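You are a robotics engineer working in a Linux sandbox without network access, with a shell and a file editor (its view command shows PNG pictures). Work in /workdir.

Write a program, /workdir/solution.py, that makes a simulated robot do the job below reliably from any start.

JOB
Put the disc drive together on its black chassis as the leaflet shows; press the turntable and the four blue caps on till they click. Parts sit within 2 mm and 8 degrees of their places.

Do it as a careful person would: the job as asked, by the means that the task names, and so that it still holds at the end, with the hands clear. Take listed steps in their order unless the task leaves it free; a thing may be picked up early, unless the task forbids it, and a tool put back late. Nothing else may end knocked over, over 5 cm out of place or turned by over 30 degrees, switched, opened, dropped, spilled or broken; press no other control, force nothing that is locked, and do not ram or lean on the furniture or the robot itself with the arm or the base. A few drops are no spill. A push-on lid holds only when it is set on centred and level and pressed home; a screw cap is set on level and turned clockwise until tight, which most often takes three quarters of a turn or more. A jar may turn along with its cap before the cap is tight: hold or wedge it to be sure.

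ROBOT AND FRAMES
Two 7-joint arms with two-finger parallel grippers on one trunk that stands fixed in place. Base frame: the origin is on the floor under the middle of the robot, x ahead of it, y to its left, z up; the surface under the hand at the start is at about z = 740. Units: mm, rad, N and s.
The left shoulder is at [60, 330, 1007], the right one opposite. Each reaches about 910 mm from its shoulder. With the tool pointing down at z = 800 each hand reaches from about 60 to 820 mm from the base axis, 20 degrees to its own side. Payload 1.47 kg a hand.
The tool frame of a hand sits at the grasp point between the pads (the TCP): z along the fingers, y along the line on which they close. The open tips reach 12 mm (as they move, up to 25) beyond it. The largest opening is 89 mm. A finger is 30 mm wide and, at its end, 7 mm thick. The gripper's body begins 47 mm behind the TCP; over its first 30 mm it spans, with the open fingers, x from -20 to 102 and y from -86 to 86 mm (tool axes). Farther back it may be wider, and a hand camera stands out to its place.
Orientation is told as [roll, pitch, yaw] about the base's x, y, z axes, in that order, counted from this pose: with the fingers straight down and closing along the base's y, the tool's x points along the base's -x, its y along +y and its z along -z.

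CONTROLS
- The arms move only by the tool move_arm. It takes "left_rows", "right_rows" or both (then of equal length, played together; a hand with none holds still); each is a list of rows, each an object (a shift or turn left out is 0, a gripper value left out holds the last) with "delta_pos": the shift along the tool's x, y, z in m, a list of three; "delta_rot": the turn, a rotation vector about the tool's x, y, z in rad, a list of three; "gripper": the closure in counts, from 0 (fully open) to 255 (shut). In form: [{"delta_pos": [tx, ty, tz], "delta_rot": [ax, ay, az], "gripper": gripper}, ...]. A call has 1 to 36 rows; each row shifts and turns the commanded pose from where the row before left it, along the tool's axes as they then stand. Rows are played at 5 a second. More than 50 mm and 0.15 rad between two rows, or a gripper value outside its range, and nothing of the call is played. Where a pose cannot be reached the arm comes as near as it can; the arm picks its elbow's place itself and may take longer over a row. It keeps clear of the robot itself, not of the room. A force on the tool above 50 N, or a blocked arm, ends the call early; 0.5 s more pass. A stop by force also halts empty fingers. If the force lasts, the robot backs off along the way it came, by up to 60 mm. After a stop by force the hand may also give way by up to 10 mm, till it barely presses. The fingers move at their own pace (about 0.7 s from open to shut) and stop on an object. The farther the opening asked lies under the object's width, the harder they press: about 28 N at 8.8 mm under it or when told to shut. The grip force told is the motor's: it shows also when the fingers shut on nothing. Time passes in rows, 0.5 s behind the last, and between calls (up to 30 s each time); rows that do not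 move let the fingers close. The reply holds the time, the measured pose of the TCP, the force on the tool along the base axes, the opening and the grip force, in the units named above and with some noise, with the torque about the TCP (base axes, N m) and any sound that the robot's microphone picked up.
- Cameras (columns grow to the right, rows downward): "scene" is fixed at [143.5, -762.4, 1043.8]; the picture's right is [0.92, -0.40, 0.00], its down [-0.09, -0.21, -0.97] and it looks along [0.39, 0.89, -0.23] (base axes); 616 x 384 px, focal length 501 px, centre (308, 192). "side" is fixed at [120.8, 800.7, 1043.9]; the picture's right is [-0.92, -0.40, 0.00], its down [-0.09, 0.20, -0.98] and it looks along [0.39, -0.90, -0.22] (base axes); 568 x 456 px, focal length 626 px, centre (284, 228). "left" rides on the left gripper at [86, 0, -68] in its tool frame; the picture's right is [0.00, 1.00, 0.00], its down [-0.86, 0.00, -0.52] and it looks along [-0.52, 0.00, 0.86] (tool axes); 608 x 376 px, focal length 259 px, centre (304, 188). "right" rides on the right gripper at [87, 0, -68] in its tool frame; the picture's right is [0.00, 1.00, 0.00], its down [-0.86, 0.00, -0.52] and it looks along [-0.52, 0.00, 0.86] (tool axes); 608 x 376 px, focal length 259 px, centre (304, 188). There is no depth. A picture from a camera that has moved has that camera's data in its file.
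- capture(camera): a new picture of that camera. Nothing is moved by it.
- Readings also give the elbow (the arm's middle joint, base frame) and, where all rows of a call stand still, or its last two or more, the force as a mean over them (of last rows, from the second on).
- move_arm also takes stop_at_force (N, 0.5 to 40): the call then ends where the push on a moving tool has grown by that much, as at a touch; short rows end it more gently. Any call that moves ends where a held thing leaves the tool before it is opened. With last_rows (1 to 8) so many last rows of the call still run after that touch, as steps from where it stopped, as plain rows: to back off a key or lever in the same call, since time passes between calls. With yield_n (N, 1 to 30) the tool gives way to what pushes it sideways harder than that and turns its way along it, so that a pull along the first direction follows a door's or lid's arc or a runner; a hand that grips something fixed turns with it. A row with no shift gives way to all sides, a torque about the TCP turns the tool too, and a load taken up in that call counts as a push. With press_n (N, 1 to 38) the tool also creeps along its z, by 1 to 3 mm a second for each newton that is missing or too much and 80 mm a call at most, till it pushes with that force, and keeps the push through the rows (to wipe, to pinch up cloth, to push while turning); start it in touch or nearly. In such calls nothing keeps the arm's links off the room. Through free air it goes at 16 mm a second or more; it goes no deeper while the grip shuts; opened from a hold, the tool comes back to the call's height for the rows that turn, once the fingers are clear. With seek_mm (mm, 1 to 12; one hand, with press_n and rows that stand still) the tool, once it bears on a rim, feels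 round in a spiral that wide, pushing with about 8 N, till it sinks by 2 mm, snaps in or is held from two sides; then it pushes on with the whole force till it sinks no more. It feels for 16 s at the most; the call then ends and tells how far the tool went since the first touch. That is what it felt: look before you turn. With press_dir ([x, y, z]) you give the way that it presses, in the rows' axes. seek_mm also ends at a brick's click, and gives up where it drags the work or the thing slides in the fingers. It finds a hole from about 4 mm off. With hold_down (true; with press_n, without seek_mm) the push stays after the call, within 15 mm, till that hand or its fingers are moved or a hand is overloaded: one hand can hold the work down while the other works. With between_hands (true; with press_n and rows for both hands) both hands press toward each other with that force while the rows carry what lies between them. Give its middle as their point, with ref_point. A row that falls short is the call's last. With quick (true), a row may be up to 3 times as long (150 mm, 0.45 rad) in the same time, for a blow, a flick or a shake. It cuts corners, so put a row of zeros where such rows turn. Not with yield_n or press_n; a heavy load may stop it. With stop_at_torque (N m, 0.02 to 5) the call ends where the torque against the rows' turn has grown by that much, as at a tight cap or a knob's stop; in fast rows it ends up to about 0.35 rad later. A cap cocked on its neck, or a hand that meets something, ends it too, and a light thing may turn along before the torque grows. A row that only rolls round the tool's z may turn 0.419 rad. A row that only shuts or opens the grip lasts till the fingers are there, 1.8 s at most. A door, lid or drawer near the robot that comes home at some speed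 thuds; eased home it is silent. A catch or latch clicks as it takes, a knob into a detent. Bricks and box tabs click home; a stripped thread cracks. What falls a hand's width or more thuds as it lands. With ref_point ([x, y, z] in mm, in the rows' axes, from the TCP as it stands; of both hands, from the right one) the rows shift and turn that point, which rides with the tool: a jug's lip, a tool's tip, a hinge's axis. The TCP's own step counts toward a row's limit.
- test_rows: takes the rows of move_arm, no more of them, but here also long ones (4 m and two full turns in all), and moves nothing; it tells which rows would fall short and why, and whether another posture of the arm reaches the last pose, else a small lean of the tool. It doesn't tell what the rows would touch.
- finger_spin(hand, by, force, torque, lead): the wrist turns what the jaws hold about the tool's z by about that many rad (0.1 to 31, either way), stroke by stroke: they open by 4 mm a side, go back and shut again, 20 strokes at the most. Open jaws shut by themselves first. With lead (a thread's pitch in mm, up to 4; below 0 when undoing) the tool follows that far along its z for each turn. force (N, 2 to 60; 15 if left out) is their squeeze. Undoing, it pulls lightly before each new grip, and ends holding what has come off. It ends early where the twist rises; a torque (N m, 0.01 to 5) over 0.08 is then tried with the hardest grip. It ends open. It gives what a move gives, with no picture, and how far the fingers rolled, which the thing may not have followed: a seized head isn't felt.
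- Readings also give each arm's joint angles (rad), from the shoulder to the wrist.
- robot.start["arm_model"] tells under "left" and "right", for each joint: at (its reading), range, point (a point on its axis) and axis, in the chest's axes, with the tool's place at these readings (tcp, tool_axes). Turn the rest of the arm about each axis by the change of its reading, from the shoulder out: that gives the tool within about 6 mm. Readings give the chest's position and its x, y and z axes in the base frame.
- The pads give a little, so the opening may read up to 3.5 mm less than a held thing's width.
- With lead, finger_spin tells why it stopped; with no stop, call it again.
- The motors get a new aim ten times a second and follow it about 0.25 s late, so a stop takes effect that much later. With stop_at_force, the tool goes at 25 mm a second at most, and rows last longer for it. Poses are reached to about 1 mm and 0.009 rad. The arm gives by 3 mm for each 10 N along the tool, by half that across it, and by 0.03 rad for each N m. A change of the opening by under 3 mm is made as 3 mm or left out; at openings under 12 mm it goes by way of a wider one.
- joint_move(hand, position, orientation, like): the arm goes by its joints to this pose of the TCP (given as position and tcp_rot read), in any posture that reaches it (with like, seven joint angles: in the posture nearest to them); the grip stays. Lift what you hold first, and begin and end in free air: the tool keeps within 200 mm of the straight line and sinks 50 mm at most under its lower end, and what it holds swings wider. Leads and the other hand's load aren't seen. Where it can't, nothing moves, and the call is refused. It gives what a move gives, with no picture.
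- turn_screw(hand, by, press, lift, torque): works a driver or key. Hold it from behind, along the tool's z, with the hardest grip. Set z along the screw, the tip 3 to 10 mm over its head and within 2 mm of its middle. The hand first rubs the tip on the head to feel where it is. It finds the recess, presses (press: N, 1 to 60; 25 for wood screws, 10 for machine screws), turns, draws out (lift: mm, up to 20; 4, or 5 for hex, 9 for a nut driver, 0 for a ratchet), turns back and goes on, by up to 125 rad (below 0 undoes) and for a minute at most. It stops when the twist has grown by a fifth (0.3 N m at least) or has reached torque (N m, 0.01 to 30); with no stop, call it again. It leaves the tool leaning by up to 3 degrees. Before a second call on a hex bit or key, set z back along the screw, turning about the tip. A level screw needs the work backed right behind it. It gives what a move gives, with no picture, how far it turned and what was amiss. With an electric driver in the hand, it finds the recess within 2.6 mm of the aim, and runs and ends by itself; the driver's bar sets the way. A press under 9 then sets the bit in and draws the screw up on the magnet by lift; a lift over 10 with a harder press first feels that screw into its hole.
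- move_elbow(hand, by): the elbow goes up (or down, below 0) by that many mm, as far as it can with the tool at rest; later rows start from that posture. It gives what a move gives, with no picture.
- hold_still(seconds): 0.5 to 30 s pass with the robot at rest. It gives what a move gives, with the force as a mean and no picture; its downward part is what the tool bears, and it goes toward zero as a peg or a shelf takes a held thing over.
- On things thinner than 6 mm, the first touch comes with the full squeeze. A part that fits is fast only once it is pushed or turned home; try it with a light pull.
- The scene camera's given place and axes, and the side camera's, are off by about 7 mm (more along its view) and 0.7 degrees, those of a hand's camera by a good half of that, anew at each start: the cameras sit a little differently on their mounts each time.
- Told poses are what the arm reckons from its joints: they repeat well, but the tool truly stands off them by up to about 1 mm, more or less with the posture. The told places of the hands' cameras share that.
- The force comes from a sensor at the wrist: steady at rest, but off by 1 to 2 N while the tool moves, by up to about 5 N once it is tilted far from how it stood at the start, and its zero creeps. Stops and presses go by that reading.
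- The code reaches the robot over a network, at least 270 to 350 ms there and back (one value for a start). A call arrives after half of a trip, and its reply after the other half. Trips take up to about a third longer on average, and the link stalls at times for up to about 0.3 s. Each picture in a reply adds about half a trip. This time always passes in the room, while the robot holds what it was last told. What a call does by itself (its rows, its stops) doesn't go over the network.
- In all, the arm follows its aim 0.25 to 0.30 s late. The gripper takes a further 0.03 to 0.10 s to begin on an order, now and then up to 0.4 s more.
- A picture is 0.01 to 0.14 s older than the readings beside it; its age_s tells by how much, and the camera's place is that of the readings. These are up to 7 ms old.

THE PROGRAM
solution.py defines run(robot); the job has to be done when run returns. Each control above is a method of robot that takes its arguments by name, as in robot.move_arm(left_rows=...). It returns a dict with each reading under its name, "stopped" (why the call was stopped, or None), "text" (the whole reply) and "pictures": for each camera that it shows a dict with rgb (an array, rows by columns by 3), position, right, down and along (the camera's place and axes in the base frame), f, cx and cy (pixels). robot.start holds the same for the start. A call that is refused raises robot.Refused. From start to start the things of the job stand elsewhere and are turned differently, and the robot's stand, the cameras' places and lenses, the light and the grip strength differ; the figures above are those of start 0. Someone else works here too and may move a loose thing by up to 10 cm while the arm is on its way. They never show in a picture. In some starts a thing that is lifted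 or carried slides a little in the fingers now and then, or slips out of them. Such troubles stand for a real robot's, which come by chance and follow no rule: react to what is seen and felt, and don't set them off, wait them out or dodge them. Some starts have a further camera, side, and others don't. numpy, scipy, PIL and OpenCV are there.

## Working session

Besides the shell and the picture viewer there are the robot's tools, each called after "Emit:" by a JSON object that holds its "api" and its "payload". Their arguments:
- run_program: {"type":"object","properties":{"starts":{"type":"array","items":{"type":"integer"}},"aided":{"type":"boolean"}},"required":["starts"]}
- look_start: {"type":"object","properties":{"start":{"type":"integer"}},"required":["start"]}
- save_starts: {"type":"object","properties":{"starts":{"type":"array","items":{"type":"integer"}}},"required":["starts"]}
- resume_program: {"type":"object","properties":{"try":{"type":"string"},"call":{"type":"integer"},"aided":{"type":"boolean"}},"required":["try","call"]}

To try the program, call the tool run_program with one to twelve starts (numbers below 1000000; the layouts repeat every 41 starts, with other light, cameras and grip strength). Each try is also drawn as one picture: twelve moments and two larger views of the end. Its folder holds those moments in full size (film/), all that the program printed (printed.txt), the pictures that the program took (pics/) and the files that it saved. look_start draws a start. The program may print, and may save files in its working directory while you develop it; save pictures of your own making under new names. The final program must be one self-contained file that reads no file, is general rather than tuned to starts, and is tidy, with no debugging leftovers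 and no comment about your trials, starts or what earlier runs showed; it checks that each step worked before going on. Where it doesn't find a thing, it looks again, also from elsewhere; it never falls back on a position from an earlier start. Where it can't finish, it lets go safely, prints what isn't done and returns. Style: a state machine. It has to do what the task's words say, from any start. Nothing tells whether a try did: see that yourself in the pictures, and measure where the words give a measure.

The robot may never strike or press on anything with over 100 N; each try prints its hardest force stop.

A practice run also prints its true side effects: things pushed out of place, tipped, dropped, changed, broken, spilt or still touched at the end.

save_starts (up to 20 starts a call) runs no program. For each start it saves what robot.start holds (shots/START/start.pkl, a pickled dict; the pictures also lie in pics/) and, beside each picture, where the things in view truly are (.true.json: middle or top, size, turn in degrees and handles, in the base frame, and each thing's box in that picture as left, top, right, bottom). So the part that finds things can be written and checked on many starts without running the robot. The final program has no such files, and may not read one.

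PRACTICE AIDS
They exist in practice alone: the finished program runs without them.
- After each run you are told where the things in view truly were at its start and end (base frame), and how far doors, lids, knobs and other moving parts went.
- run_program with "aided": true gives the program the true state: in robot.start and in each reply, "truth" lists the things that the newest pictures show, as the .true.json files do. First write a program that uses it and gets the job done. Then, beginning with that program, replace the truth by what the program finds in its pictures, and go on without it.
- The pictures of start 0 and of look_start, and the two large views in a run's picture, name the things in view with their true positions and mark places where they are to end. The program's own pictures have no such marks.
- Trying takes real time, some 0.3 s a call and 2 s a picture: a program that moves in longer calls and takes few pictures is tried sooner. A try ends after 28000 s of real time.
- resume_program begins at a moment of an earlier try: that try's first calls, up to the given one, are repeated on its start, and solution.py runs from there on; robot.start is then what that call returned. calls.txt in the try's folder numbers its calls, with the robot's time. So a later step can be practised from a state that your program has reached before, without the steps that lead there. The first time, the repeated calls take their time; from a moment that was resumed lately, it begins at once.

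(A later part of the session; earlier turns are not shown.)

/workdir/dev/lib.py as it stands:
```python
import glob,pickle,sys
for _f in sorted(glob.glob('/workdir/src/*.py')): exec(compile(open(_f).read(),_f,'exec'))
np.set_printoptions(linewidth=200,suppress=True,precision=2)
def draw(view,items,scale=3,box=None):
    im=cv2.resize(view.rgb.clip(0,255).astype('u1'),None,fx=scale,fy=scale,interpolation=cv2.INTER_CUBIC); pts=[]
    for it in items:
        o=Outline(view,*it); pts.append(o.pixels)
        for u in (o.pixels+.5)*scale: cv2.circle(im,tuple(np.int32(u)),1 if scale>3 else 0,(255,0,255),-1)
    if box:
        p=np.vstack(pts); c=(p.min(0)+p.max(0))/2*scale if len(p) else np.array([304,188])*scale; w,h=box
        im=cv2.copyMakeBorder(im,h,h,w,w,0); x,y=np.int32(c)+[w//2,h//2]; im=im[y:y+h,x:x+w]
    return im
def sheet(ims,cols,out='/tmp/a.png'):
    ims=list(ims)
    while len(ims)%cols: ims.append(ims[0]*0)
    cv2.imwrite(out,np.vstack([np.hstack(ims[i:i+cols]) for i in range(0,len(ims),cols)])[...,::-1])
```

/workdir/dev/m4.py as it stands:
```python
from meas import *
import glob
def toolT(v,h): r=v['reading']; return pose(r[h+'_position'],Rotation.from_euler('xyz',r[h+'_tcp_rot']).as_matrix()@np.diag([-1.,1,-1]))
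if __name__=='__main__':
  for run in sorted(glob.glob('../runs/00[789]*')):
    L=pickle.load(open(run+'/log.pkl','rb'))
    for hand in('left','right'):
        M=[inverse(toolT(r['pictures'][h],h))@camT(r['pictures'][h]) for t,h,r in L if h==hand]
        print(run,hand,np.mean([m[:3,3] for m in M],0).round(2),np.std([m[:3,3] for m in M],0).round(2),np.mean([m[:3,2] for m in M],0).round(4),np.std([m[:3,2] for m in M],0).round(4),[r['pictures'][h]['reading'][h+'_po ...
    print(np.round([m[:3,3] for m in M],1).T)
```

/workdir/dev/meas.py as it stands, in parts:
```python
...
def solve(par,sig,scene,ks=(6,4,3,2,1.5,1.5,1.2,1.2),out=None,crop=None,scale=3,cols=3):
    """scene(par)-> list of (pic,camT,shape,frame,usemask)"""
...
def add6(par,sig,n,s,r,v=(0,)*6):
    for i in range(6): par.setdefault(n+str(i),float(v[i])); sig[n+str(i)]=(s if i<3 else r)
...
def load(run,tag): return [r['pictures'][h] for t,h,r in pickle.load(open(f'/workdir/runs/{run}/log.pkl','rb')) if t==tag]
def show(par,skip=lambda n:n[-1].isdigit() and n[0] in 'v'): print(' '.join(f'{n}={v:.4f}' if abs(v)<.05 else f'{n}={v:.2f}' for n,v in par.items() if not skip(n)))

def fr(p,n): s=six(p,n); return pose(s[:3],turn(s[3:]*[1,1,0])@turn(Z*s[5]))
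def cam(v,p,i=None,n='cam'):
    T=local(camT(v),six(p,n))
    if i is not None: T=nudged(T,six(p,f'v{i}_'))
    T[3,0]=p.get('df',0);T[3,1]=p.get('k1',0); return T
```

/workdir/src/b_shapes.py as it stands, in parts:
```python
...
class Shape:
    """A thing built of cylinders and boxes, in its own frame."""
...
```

```bash
cd /workdir && cat dev/meas.py dev/m6.py dev/m7.py dev/mont.py; cat solution.py; python -c "
import pickle
for r in ['004_start0','005_start0','006_start27','007_start2']:
    L=pickle.load(open('runs/%s/log.pkl'%r,'rb')); print(r,[(i,t,h[0]) for i,(t,h,_) in enumerate(L)])
"
```

```text
"""offline: parametric multi-view edge fit for measuring models"""
import sys,pickle,numpy as np,cv2
exec(open('/workdir/src/a_head.py').read()); exec(open('/workdir/src/b_shapes.py').read())
import os; GAM=float(os.environ.get('GAM',1))
def camT(p):
    R=np.array([p['right'],p['down'],p['along']]).T; u,_,v=np.linalg.svd(R); return pose(p['position'],u@v)
def proj(T,p,P):
    q=(P-T[:3,3])@T[:3,:3]; x=q[:,:2]/q[:,2:]; return p['f']*(1+T[3,0]+T[3,1]*(x*x).sum(1,keepdims=True))*x+[p['cx']-.5,p['cy']-.5]
def fmask(p):
    if 'm' not in p:
        d=(cv2.GaussianBlur(p['rgb'],(0,0),1).max(2)<55).astype('u1'); d[:232]=0
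        m=np.zeros_like(d)
        for poly in ([(168,232),(200,232),(220,290),(190,376),(10,376),(60,340)],[(405,232),(440,232),(590,376),(420,376),(385,290)]): cv2.fillPoly(m,[np.array(poly)],1)
        p['m']=m; p['f32']=cv2.GaussianBlur(255*(p['rgb'].astype('f4')/255)**GAM,(0,0),0.5)
    return p['m']
def peaks(p,uv,n,k):
    s=np.arange(-k-1,k+1.01,.25); t=np.stack([-n[:,1],n[:,0]],1); acc=0
    for o in(-1,0,1):
        q=(uv+o*t)[:,None]+s[None,:,None]*n[:,None]
        acc=acc+cv2.remap(p['f32'],q[...,0].astype('f4'),q[...,1].astype('f4'),cv2.INTER_CUBIC)/3
    g=np.linalg.norm(acc[:,4:]-acc[:,:-4],axis=2)/(GAM*(np.maximum(acc[:,len(s)//2-4:len(s)//2+5].mean((1,2)),3)/255)**(1-1/GAM))[:,None]; s=s[2:-2]
    pk=np.zeros_like(g,bool); pk[:,1:-1]=(g[:,1:-1]>g[:,:-2])&(g[:,1:-1]>=g[:,2:])
    sc=pk*g/(g+15)*np.exp(-.5*(s/(k*.6))**2); i=sc.argmax(1).clip(1,len(s)-2); r=np.arange(len(i))
    a,b,c=g[r,i-1],g[r,i],g[r,i+1]
    return s[i]+.25*np.clip(.5*(a-c)/np.minimum(a-2*b+c,-1e-6),-1,1), sc.max(1)>0.12, b
def solve(par,sig,scene,ks=(6,4,3,2,1.5,1.5,1.2,1.2),out=None,crop=None,scale=3,cols=3):
    """scene(par)-> list of (pic,camT,shape,frame,usemask)"""
    names=[n for n in par if sig.get(n,0)>0]; p0=dict(par); par=dict(par)
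    global SPACING
    for k in ks:
        base=scene(par); rows=[];res=[];wts=[]; info=[]
        def allpts(item):
            p,T,sh,F,um=item; eye=apply(inverse(F),T[:3,3]); return [pc.edges(eye) for pc in sh.pieces],eye
        for it in base:
            p,T,sh,F,um=it; m=fmask(p); pcs,eye=allpts(it); P,D=joined(pcs)
            uv=proj(T,p,apply(F,P)); t=proj(T,p,apply(F,P+.1*D))-uv; n=unit(np.stack([-t[:,1],t[:,0]],1))
            ok=~sh.hides(eye,P)&(uv>3).all(1)&(uv<[604,372]).all(1)&(np.linalg.norm(t,axis=1)>.04)
            if um: ok&=m[uv[:,1].clip(0,375).astype(int),uv[:,0].clip(0,607).astype(int)]==0
            r,good,g=peaks(p,uv,n,k); ok&=good
            info.append((uv,n,ok)); res.append(r[ok]); wts.append((g/(g+15))[ok])
        J=[]
        for nm in names:
            col=None
            for sg in(1,-1):
                q=dict(par); e=sg*min(sig[nm],1)*1e-4; q[nm]+=e; col=[]
                for it,(uv,n,ok) in zip(scene(q),info):
                    P,_=joined(allpts(it)[0])
                    if len(P)!=len(uv): col=None;break
                    col.append(((proj(it[1],it[0],apply(it[3],P))-uv)*n).sum(1)[ok]/e)
                if col is not None: break
            J.append(np.concatenate(col))
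        J=np.array(J).T; r=np.concatenate(res); w0=np.concatenate(wts); S=np.array([sig[n] for n in names]); d0=np.array([p0[n]-par[n] for n in names]); d=np.zeros(len(names))
        for _ in range(8):
            w=w0/(1+((r-J@d)/(k*.3))**2)/0.6**2
            H=(J*w[:,None]).T@J+np.diag(1/S**2); d=np.linalg.solve(H,(J*w[:,None]).T@r+d0/S**2)
        for n,x in zip(names,d): par[n]+=x
    print('n',len(r),'mad',np.median(np.abs(r-J@d)).round(3))
    if out:
        ims=[];seen={}
        for p,T,sh,F,um in scene(par):
            im=seen.setdefault(id(p),[cv2.resize(p['rgb'],None,fx=scale,fy=scale,interpolation=cv2.INTER_CUBIC),None])
            P,_=sh.edges(apply(inverse(F),T[:3,3])); uv=(proj(T,p,apply(F,P))+.5)*scale
            for u in uv: cv2.circle(im[0],tuple(np.int32(u)),1,(255,0,255),-1) if np.abs(u).max()<1e4 else 0
            if im[1] is None: im[1]=np.median(uv,0)
        for im,c in seen.values():
            w,h=crop; im=cv2.copyMakeBorder(im,h,h,w,w,0); x,y=np.int32(c.clip(0,[608*scale,376*scale]))+[w//2,h//2]; ims.append(im[y:y+h,x:x+w])
        while len(ims)%cols: ims.append(ims[0]*0)
        cv2.imwrite(out,np.vstack([np.hstack(ims[i:i+cols]) for i in range(0,len(ims),cols)])[...,::-1])
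    return par
def six(par,n): return np.array([par.get(n+str(i),0.) for i in range(6)])
def add6(par,sig,n,s,r,v=(0,)*6):
    for i in range(6): par.setdefault(n+str(i),float(v[i])); sig[n+str(i)]=(s if i<3 else r)
def local(T,d): return T@pose(d[:3],turn(d[3:]))
def load(run,tag): return [r['pictures'][h] for t,h,r in pickle.load(open(f'/workdir/runs/{run}/log.pkl','rb')) if t==tag]
def show(par,skip=lambda n:n[-1].isdigit() and n[0] in 'v'): print(' '.join(f'{n}={v:.4f}' if abs(v)<.05 else f'{n}={v:.2f}' for n,v in par.items() if not skip(n)))

def fr(p,n): s=six(p,n); return pose(s[:3],turn(s[3:]*[1,1,0])@turn(Z*s[5]))
def cam(v,p,i=None,n='cam'):
    T=local(camT(v),six(p,n))
    if i is not None: T=nudged(T,six(p,f'v{i}_'))
    T[3,0]=p.get('df',0);T[3,1]=p.get('k1',0); return T
from lib import *
res={}
for run,c in (('007_start2',(531,0)),('007_start4',(531,50)),('007_start5',(531,50))):
  L=pickle.load(open('../runs/'+run+'/log.pkl','rb'))
  for hand in('left','right'):
   for mode in (1,0):
    def mk(p):
        v=View(p,p['reading'][hand+'_position'],p['reading'][hand+'_grip_width'],MOUNT)
        if mode: v.tool[:3,3]=p['position']-v.tool[:3,:3]@MOUNT[:3,3]
        return v
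    V=[mk(r['pictures'][h]) for t,h,r in L if h==hand and t=='chassis']
    F0=pose((*c,748),turn(-Z*np.pi/2)); F=F0; M=MOUNT
    for reach in(14,10,7,5,3,2,1.5,1.2,1,1):
        O=[Outline(v,CHASSIS,F) for v in V]
        S=np.vstack([np.c_[o.slopes(F[:3,3]),-o.slopes(o.view.eye)@np.kron(np.eye(2),o.view.tool[:3,:3])] for o in O]); g,w=joined([o.gaps(reach) for o in O])
        st=robust_step(S,g,w,reach,np.r_[difference(F0,F),difference(MOUNT,M)],np.array([3,3,3,.003,.003,.02,5,5,5,.01,.01,.01]))
        F=nudged(F,st[:6]); M=nudged(M,st[6:])
        for v in V: v.mount=M
    per=np.array([difference(refine(CHASSIS,F,[v],(1,1,.001,.003),reaches=(1.2,1)),F) for v in V])
    print(run,hand,'cam' if mode else 'tcp',difference(F,F0)*[1,1,1,1e3,1e3,1e3],difference(M,MOUNT)*[1,1,1,1e3,1e3,1e3],'per view',per[:,:3].std(0),round(edge_score(CHASSIS,F,V),2))
    res[run,hand]=M
pickle.dump(res,open('/tmp/mounts.pkl','wb'))
from m4 import *
from types import SimpleNamespace as NS
M=pickle.load(open('/tmp/mounts.pkl','rb'))
CA=Rotation.from_matrix(np.array([[0,1,0],[-0.856,0,-0.517],[-0.517,0,0.856]]).T).as_matrix()
par=dict(a=15.5,p=1.5,t=7,d=0,s=17,t2=10,b=15,h0=0,h1=0,h2=0,z0=0,z1=0,z2=0);sig={k:1 for k in par}; V=[]
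for i,(run,hand) in enumerate(M):
    add6(par,sig,f'v{i}_',.4,.004)
    for j,v in enumerate([r['pictures'][h] for t,h,r in pickle.load(open('../runs/'+run+'/log.pkl','rb')) if h==hand and t=='fingers']):
        V.append((v,i,j,M[run,hand],v['reading'][hand+'_grip_width']))
print([v[4] for v in V])
class Lines:
    def __init__(s,L): s.l=joined([along_line(*l) for l in L]); s.top=s.bottom=0
    def edges(s,eye): return s.l
    def bounds(s): return np.zeros(3),np.ones(3)
def fingers(p,w,j):
    tip=np.sqrt(55**2-(w/2-9.4)**2)-30+p[f'z{j}']; h=w/2+p[f'h{j}']; p=NS(**p); L=[]
    for s in(-1,1):
        L+=[((p.a,s*(h+2.2),tip),(p.a,s*(h+5.6),tip)),((p.a,s*(h+p.t),tip-1),(p.a,s*(h+p.t),tip-13)),((p.a,s*(h+p.t2),tip-19),(p.a,s*(h+p.t2),tip-33)),((12,s*h,tip-p.d),(-12,s*h,tip-p.d)),((-p.b,s*h,tip-4),(-p.b,s*h,tip-32))]
    return Shape(Lines(L))
sig['p']=sig['s']=0; par['a']=16; sig['a']=.01
def scene(p): return [(v,nudged(m,six(p,f'v{i}_')),fingers(p,w,j),np.eye(4),0) for v,i,j,m,w in V]
par=solve(par,sig,scene,ks=(5,4,3,2,1.5,1.2,1.2)); show(par)
print(np.round([six(par,f'v{i}_')*[1,1,1,1e3,1e3,1e3] for i in range(6)],1))
for v in V: v[0]['rgb']=(255*(v[0]['rgb']/255.)**.6).astype('u1')
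solve(par,{'a':1e-6},lambda p:[scene(p)[i] for i in (0,1,2,5)],ks=(1,),out='/tmp/a.png',crop=(950,400),cols=2,scale=2)
import sys
from PIL import Image
def mont(files,out,cols=2,scale=1.5,crop=None):
    ims=[Image.open(f).convert('RGB') if isinstance(f,str) else Image.fromarray(f) for f in files]
    if crop: ims=[i.crop(crop) for i in ims]
    ims=[i.resize((int(i.width*scale),int(i.height*scale)),Image.BICUBIC) for i in ims]
    w=max(i.width for i in ims);h=max(i.height for i in ims)
    W=Image.new('RGB',(w*cols,h*((len(ims)+cols-1)//cols)))
    for k,i in enumerate(ims): W.paste(i,(w*(k%cols),h*(k//cols)))
    W.save(out)
if __name__=='__main__':
    mont(sys.argv[4:],sys.argv[1],int(sys.argv[2]),float(sys.argv[3]))
import numpy as np, time, pickle
from scipy.spatial.transform import Rotation as Rot
R0=np.diag([-1.,1.,-1.])
def ori(yaw=0,pitch=0):
    return Rot.from_euler('z',yaw).as_matrix()@Rot.from_euler('y',pitch).as_matrix()@R0
class B:
    def __init__(s,robot):
        s.r=robot; s.last=robot.start; s.log=[]
    def pose(s,h):
        return np.array(s.last[h+'_position'],float), Rot.from_euler('xyz',s.last[h+'_tcp_rot']).as_matrix()@R0
    def rows(s,h,p,R,g=None,step=45,rs=0.14):
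        p0,Ra=s.pose(h); p=np.array(p,float)
        rv=Rot.from_matrix(Ra.T@R).as_rotvec()
        n=int(max(1,np.ceil(np.linalg.norm(p-p0)/step),np.ceil(np.linalg.norm(rv)/rs)))
        out=[]
        for i in range(n):
            Ri=Ra@Rot.from_rotvec(rv*i/n).as_matrix()
            r=dict(delta_pos=list(map(float,Ri.T@(p-p0)/n/1000)),delta_rot=list(map(float,rv/n)))
            if g is not None: r['gripper']=g
            out.append(r)
        return out
    def go(s,h,p,R,g=None,step=45,**k):
        rows=s.rows(h,p,R,g,step)
        for i in range(0,len(rows),36):
            s.last=s.r.move_arm(**{h+'_rows':rows[i:i+36]},**k)
        q,Q=s.pose(h)
        print(h,'t',s.last['clock'],'err',np.round(q-p,1),np.round(Rot.from_matrix(Q@R.T).as_rotvec(),3),s.last['stopped'],'F',s.last[h+'_wrist_force'],'w',s.last[h+'_grip_width'],list(s.last.get('pictures',{})))
    def cap(s,h,tag=''):
        r=s.r.capture(camera=h)
        s.log.append((tag,h,r)); return r
    def save(s): pickle.dump(s.log,open('log.pkl','wb'))
def run(robot):
    b=B(robot); T=time.time(); P=print
    import builtins,io,contextlib
    def cap(h,tag):
        b.last=robot.hold_still(seconds=0.5); r=b.cap(h,tag); r['pictures'][h]['reading']={k:v for k,v in b.last.items() if k not in('truth','pictures')}
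    def view(h,tgt,yaw,pitch,d,tag,g=None):
        R=ori(yaw,pitch); c=np.array([86,0,-68.]); al=np.array([-.52,0,.855])
        b.go(h,np.array(tgt)-R@(c+al*d),R,g); cap(h,tag)
    t=[t for t in robot.start['truth'] if 'board' in t['name']][0]; c=np.array(t['centre'])+[40,0,8]
    with contextlib.redirect_stdout(io.StringIO()):
      for h,s,o in(('left',1,'right'),('right',-1,'left')):
        b.go(o,[400,-s*400,1000],ori(0))
        for yaw,pitch,d in [(0,0.2,190),(0,-0.3,200),(1.5,0.1,190),(1.5,-0.3,210),(2.9,0.2,190),(2.9,-0.2,210),(1.5,0.3,190)]:
            view(h,c,s*yaw,pitch,d,'chassis')
        b.go(h,c+[-60,s*150,100],ori(0,0.4))
        for g in (0,128,200):
            b.go(h,c+[-110,s*150,100],ori(0,0.5),g); cap(h,'fingers')
        b.go(h,c+[0,0,60],ori(0),200); b.go(h,c+[0,0,30],ori(0),200); b.go(h,c+[0,0,15],ori(0),200,stop_at_force=3); cap(h,'touch')
        b.go(h,c+[0,0,100],ori(0),0)
    b.save(); print('time',time.time()-T)
004_start0 [(0, 'deck', 'l'), (1, 'deck', 'l'), (2, 'deck', 'l'), (3, 'deck', 'l'), (4, 'chassis', 'l'), (5, 'leaflet', 'l'), (6, 'leaflet', 'l'), (7, 'leaflet', 'l'), (8, 'sled', 'r'), (9, 'spindle', 'r'), (10, 'gear', 'r'), (11, 'turntable', 'r'), (12, 'damper', 'r')]
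005_start0 [(0, 'deck', 'l'), (1, 'deck', 'l'), (2, 'deck', 'l'), (3, 'deck', 'l'), (4, 'deck', 'l'), (5, 'deck', 'l'), (6, 'chassis', 'l'), (7, 'chassis', 'l'), (8, 'chassis', 'l'), (9, 'chassis', 'l'), (10, 'chassis', 'l'), (11, 'fingers', 'l'), (12, 'fingers', 'l'), (13, 'fingers', 'l'), (14, 'fingers', 'l'), (15, 'sled0', 'r'), (16, '', 's'), (17, 'sled', 'r'), (18, 'sled', 'r'), (19, 'sled', 'r'), (20, 'sled', 'r'), (21, 'sled', 'r')]
006_start27 [(0, 'spindle motor', 'r'), (1, 'spindle motor', 'r'), (2, 'spindle motor', 'r'), (3, 'feed motor', 'r'), (4, 'feed motor', 'r'), (5, 'feed motor', 'r'), (6, 'small gear', 'l'), (7, 'small gear', 'l'), (8, 'small gear', 'l'), (9, 'large gear', 'r'), (10, 'large gear', 'r'), (11, 'large gear', 'r'), (12, 'retaining cap', 'r'), (13, 'retaining cap', 'r'), (14, 'retaining cap', 'r'), (15, 'turntable', 'r'), (16, 'turntable', 'r'), (17, 'turntable', 'r'), (18, 'leaflet', 'r'), (19, 'leaflet', 'r'), (20, 'leaflet', 'r')]
007_start2 [(0, 'chassis', 'l'), (1, 'chassis', 'l'), (2, 'chassis', 'l'), (3, 'chassis', 'l'), (4, 'chassis', 'l'), (5, 'chassis', 'l'), (6, 'chassis', 'l'), (7, 'fingers', 'l'), (8, 'fingers', 'l'), (9, 'fingers', 'l'), (10, 'touch', 'l'), (11, 'chassis', 'r'), (12, 'chassis', 'r'), (13, 'chassis', 'r'), (14, 'chassis', 'r'), (15, 'chassis', 'r'), (16, 'chassis', 'r'), (17, 'chassis', 'r'), (18, 'fingers', 'r'), (19, 'fingers', 'r'), (20, 'fingers', 'r'), (21, 'touch', 'r')]
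```

View /workdir/start0/pics/000_left.png

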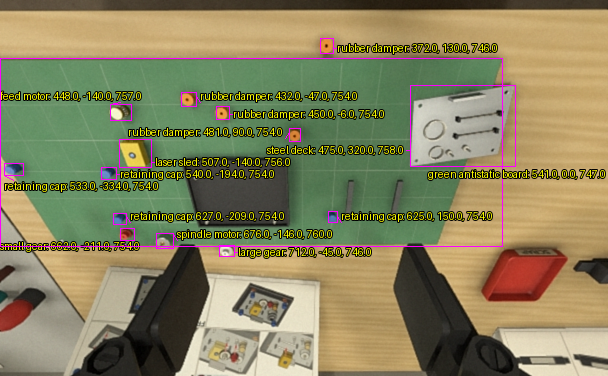

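```bash
cd /workdir/dev && cat > m8.py <<'E'
from lib import *
ims=[]
for run,idx in (('006_start27',range(0,18)),('004_start0',range(8,13)),('005_start0',[17])):
    L=pickle.load(open('../runs/'+run+'/log.pkl','rb'))
    for i in idx:
        t,h,r=L[i]; p=r['pictures'][h]
        im=cv2.resize(p['rgb'][188-60:188+60,304-60:304+60],None,fx=2.5,fy=2.5,interpolation=cv2.INTER_CUBIC); cv2.putText(im,f'{i} {t}',(3,14),0,.5,(255,255,0)); ims.append(im)
sheet(ims,6)
L=pickle.load(open('../runs/006_start27/log.pkl','rb'))
sheet([cv2.resize(L[i][2]['pictures']['right']['rgb'],None,fx=1.6,fy=1.6,interpolation=cv2.INTER_CUBIC) for i in (18,19,20)],2,'/tmp/b.png')
E
python m8.py
```

```text
(no output)
```

View /tmp/a.png

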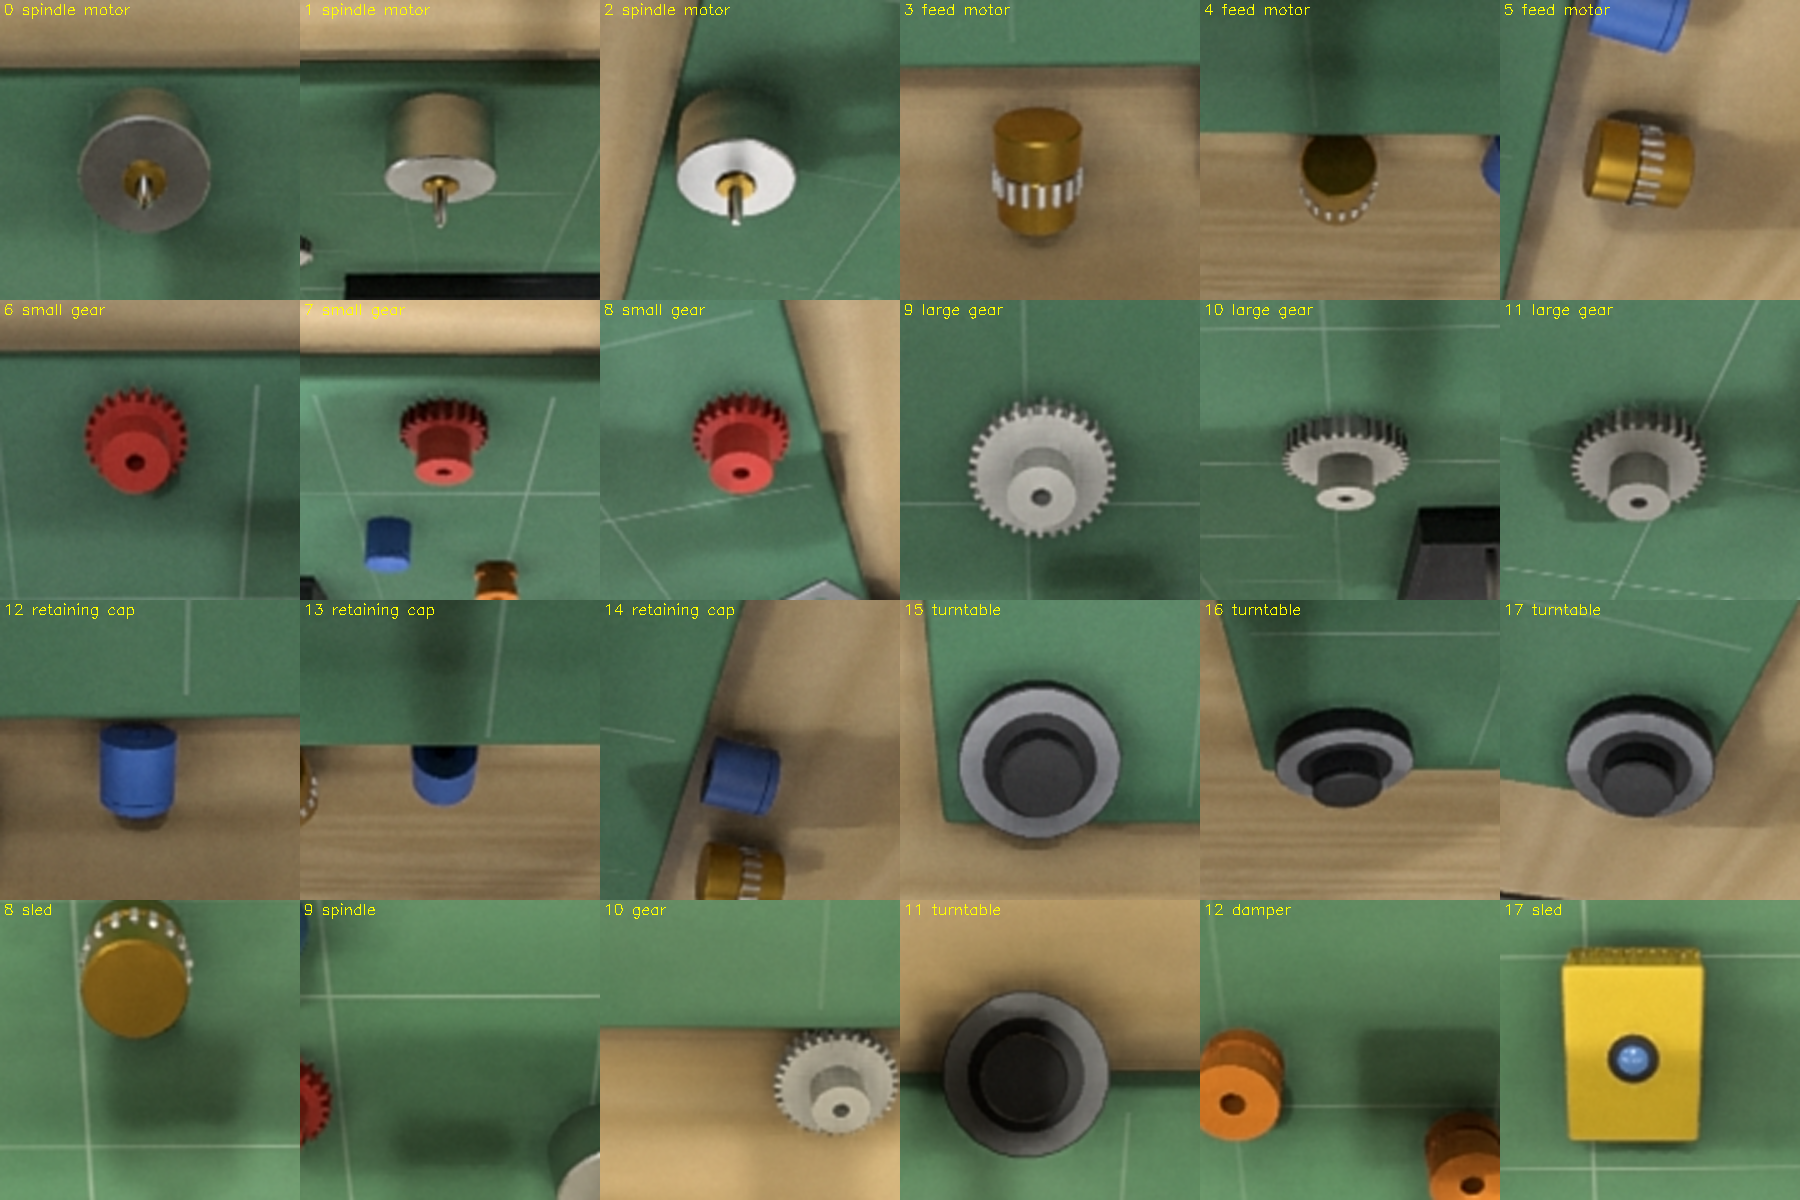

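View /tmp/b.png

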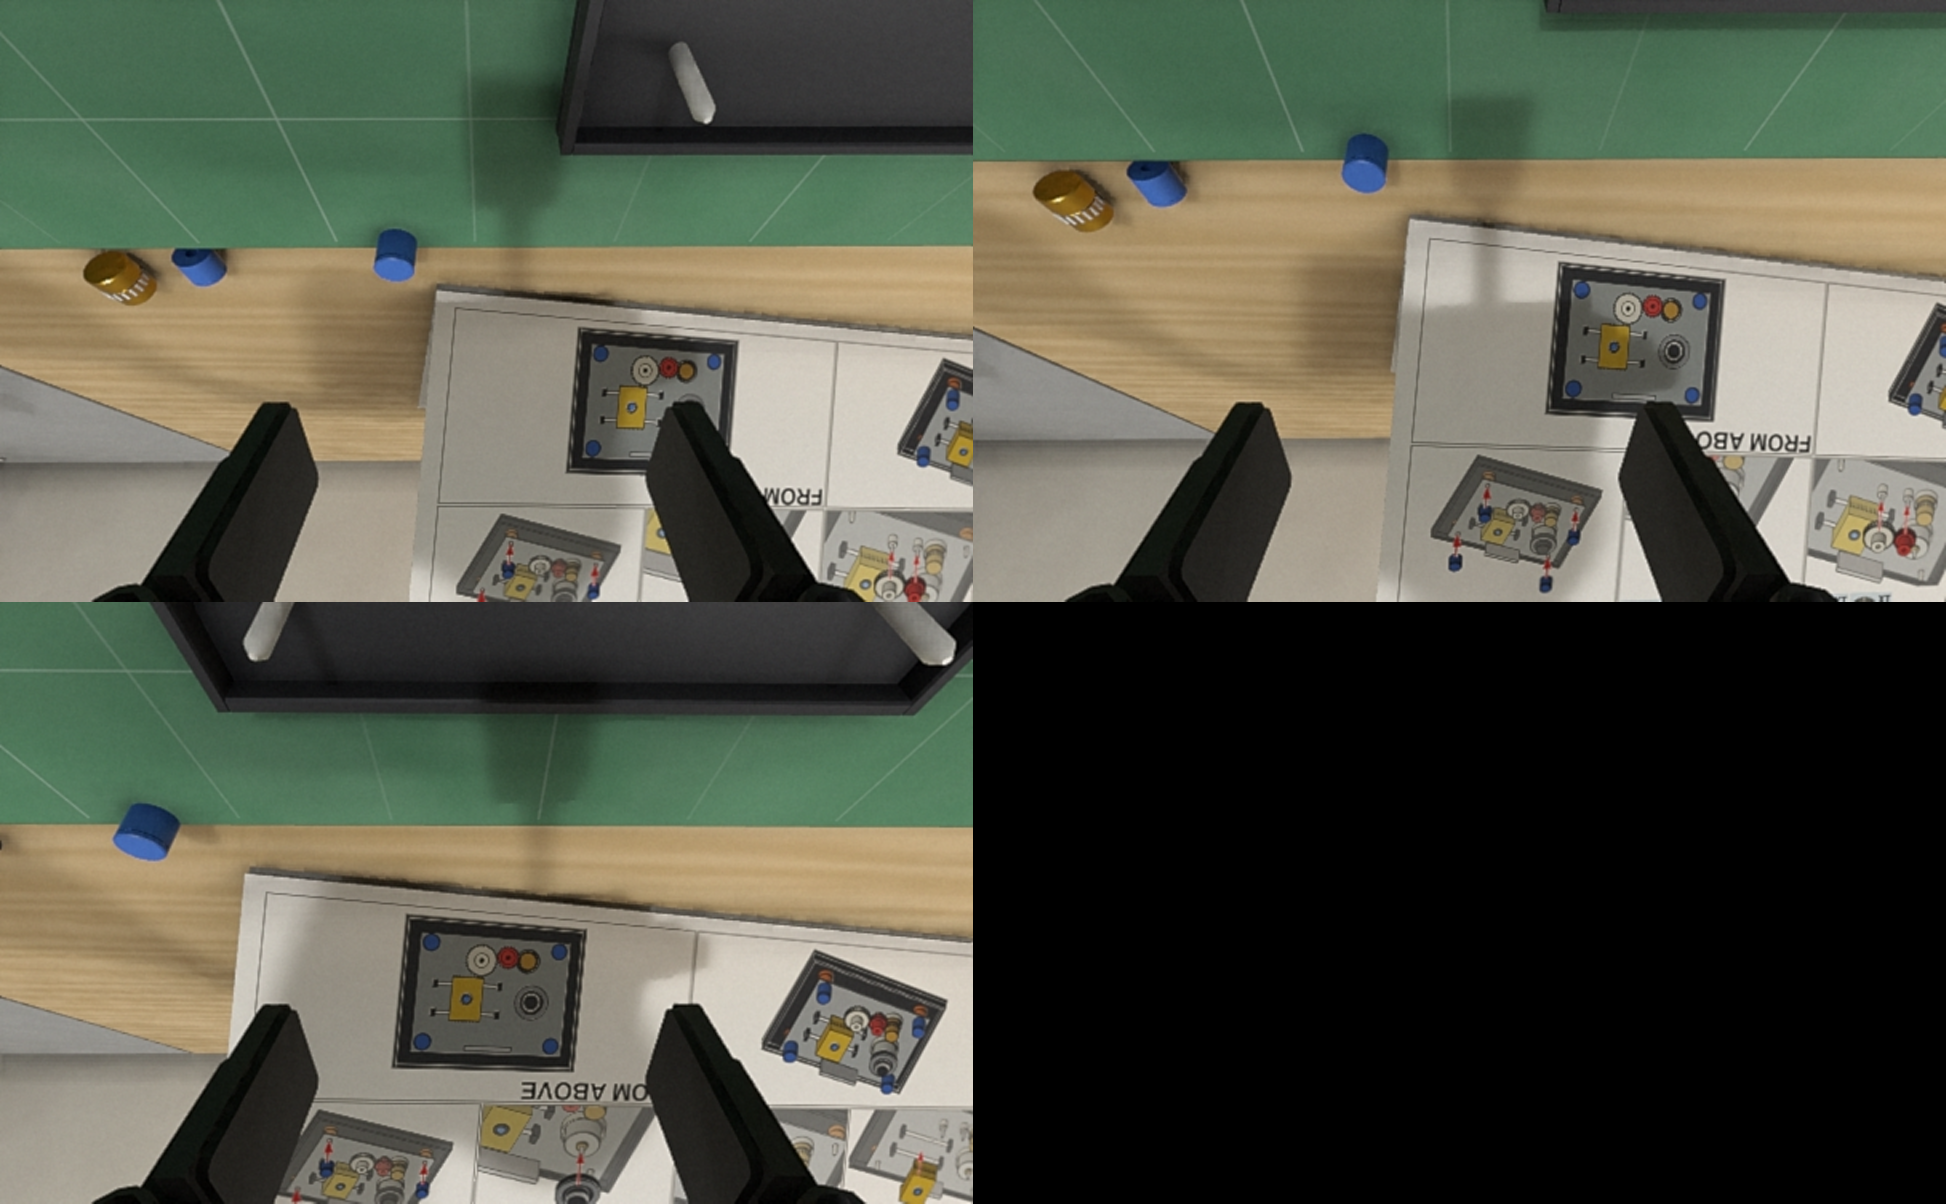

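```bash
cd /workdir/dev && cat > m9.py <<'E'
from meas import *
L=pickle.load(open('../runs/006_start27/log.pkl','rb'))
T={}
for t,h,r in L:
    for x in r['truth']:
        if x['name']==t: T.setdefault(t,[]).append(x)
for t in T: print(t,{(tuple(x['centre']),tuple(x['size']),x.get('tilt'),x['yaw'],str(x.get('foot_top_z'))) for x in T[t]})
L=pickle.load(open('../runs/004_start0/log.pkl','rb'))
for i in (8,12): print([x for x in L[i][2]['truth'] if x['name'] in('rubber damper','feed motor','laser sled')])
E
python m9.py
```

```text
spindle motor {((400.0, -39.0, 760.0), (24.0, 24.0, 25.0), 0, 97.0, '[748.0, 773.0]')}
feed motor {((715.0, -246.0, 748.0), (16.0, 16.0, 19.0), 92, -89.0, '[736.0, 759.0]')}
small gear {((401.0, 127.0, 754.0), (17.0, 17.0, 13.0), 0, -177.0, '[748.0, 761.0]')}
large gear {((482.0, -97.0, 754.0), (24.0, 24.0, 13.0), 0, 178.0, '[748.0, 761.0]')}
retaining cap {((706.0, -208.0, 747.0), (14.0, 14.0, 13.0), 87, 95.0, '[737.0, 756.0]'), ((465.0, 110.0, 754.0), (14.0, 14.0, 13.0), 0, 127.0, '[748.0, 761.0]'), ((691.0, -128.0, 754.0), (14.0, 14.0, 13.0), 0, -135.0, '[748.0, 761.0]'), ((481.0, -234.0, 754.0), (14.0, 14.0, 13.0), 0, -77.0, '[748.0, 761.0]')}
turntable {((679.0, -330.0, 755.0), (30.0, 30.0, 12.0), 6, -114.0, '[747.0, 763.0]')}
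[{'name': 'rubber damper', 'centre': [372.0, 130.0, 746.0], 'size': [15.0, 15.0, 12.0], 'yaw': 145.0, 'tilt': 0, 'foot_top_z': [740.0, 752.0]}, {'name': 'rubber damper', 'centre': [481.0, 90.0, 754.0], 'size': [15.0, 15.0, 12.0], 'yaw': -81.0, 'tilt': 0, 'foot_top_z': [748.0, 760.0]}, {'name': 'rubber damper', 'centre': [450.0, -6.0, 754.0], 'size': [15.0, 15.0, 12.0], 'yaw': 138.0, 'tilt': 0, 'foot_top_z': [748.0, 760.0]}, {'name': 'rubber damper', 'centre': [432.0, -47.0, 754.0], 'size': [15.0, 15.0, 12.0], 'yaw': 73.0, 'tilt': 0, 'foot_top_z': [748.0, 760.0]}, {'name': 'feed motor', 'centre': [448.0, -140.0, 757.0], 'size': [16.0, 16.0, 19.0], 'yaw': 120.0, 'tilt': 0, 'foot_top_z': [748.0, 767.0]}, {'name': 'laser sled', 'centre': [559.0, -133.0, 756.0], 'size': [26.0, 36.0, 17.0], 'yaw': 92.0, 'tilt': 0, 'foot_top_z': [748.0, 765.0]}]
[{'name': 'rubber damper', 'centre': [372.0, 130.0, 746.0], 'size': [15.0, 15.0, 12.0], 'yaw': 145.0, 'tilt': 0, 'foot_top_z': [740.0, 752.0]}, {'name': 'rubber damper', 'centre': [481.0, 90.0, 754.0], 'size': [15.0, 15.0, 12.0], 'yaw': -81.0, 'tilt': 0, 'foot_top_z': [748.0, 760.0]}, {'name': 'rubber damper', 'centre': [450.0, -6.0, 754.0], 'size': [15.0, 15.0, 12.0], 'yaw': 138.0, 'tilt': 0, 'foot_top_z': [748.0, 760.0]}, {'name': 'rubber damper', 'centre': [432.0, -47.0, 754.0], 'size': [15.0, 15.0, 12.0], 'yaw': 73.0, 'tilt': 0, 'foot_top_z': [748.0, 760.0]}, {'name': 'feed motor', 'centre': [448.0, -140.0, 757.0], 'size': [16.0, 16.0, 19.0], 'yaw': 120.0, 'tilt': 0, 'foot_top_z': [748.0, 767.0]}, {'name': 'laser sled', 'centre': [559.0, -133.0, 756.0], 'size': [26.0, 36.0, 17.0], 'yaw': 92.0, 'tilt': 0, 'foot_top_z': [748.0, 765.0]}]
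```

```bash
cd /workdir/dev && cat > m10.py <<'E'
from meas import *
from types import SimpleNamespace as NS
L=pickle.load(open('../runs/006_start27/log.pkl','rb'))
V={}
for t,h,r in L:
    if t!='leaflet': V.setdefault(t,[]).append(r['pictures'][h])
def shapes(p):
    p=NS(**p); C=Cylinder
    return {'spindle motor':Shape(C(p.sr,0,p.sh),C(p.sbr,p.sh-1,p.sbh),C(p.ssr,p.sh,p.sst)),
     'feed motor':Shape(C(p.fr,0,p.fb),C(p.fr2,p.fb,p.fh)),
     'small gear':Shape(C(p.gr,0,p.gh),C(p.ghr,1,p.gt),C(p.gho,p.gt,p.gt)),
     'large gear':Shape(C(p.lr,0,p.lh),C(p.lhr,1,p.lt),C(p.lho,p.lt,p.lt)),
     'retaining cap':Shape(C(p.cr,0,p.ct)),
     'turntable':Shape(C(p.tr,0,p.th),C(p.thr,1,p.tt),C(p.tri,p.th,p.th))}
par=dict(sr=12,sh=14,sbr=4,sbh=15,ssr=1.4,sst=25,fr=8,fb=9,fr2=7.5,fh=19,gr=8,gh=5,ghr=5.5,gt=13,gho=1.5,lr=11.5,lh=5,lhr=5.5,lt=13,lho=1.5,cr=7,ct=13,tr=15,th=5,thr=7.5,tt=12,tri=10.5)
sig={k:1 for k in par}
add6(par,sig,'camr',5,.01); add6(par,sig,'caml',5,.01)
init={'spindle motor':(400,-39,748,0,0,0),'feed motor':(715-9.5,-246,748,0,1.6,0),'small gear':(401,127,748,0,0,0),'large gear':(482,-97,748,0,0,0),'retaining cap':(706-6.5,-208,747,0,1.55,0),'turntable':(679,-330,749,0,0,0)}
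for t in V:
    add6(par,sig,'v'+t,.6,.1 if t in('feed motor','retaining cap','turntable') else 1e-4,init[t]); sig['v'+t+'5']=0
    for i in range(3): add6(par,sig,f'v{t}{i}_',.2,1e-4)
def scene(p):
    S=shapes(p); return [(v,cam(v,p,f'{t}{i}','caml' if t=='small gear' else 'camr'),S[t],fr(p,'v'+t),0) for t in V for i,v in enumerate(V[t])]
s0={k:v for k,v in sig.items() if k.startswith('cam')}
par=solve(par,s0,scene,ks=(10,8,6,4,3))
par=solve(par,sig,scene,ks=(4,3,2,1.5,1.5,1.2),out='/tmp/a.png',crop=(300,300),cols=6,scale=4); show(par)
E
python m10.py
```

```text
n 2165 mad 0.839
n 2018 mad 0.23
sr=11.61 sh=13.96 sbr=3.96 sbh=15.53 ssr=0.66 sst=24.32 fr=7.51 fb=8.03 fr2=7.27 fh=18.14 gr=7.85 gh=4.50 ghr=5.37 gt=13.11 gho=1.55 lr=11.92 lh=5.06 lhr=5.82 lt=13.03 lho=1.52 cr=6.67 ct=12.62 tr=14.24 th=5.50 thr=7.23 tt=11.05 tri=10.05 camr0=-0.53 camr1=-0.36 camr2=8.49 camr3=0.0270 camr4=0.0157 camr5=-0.0019 caml0=-2.99 caml1=2.75 caml2=-8.70 caml3=0.0053 caml4=0.0295 caml5=-0.0026
```

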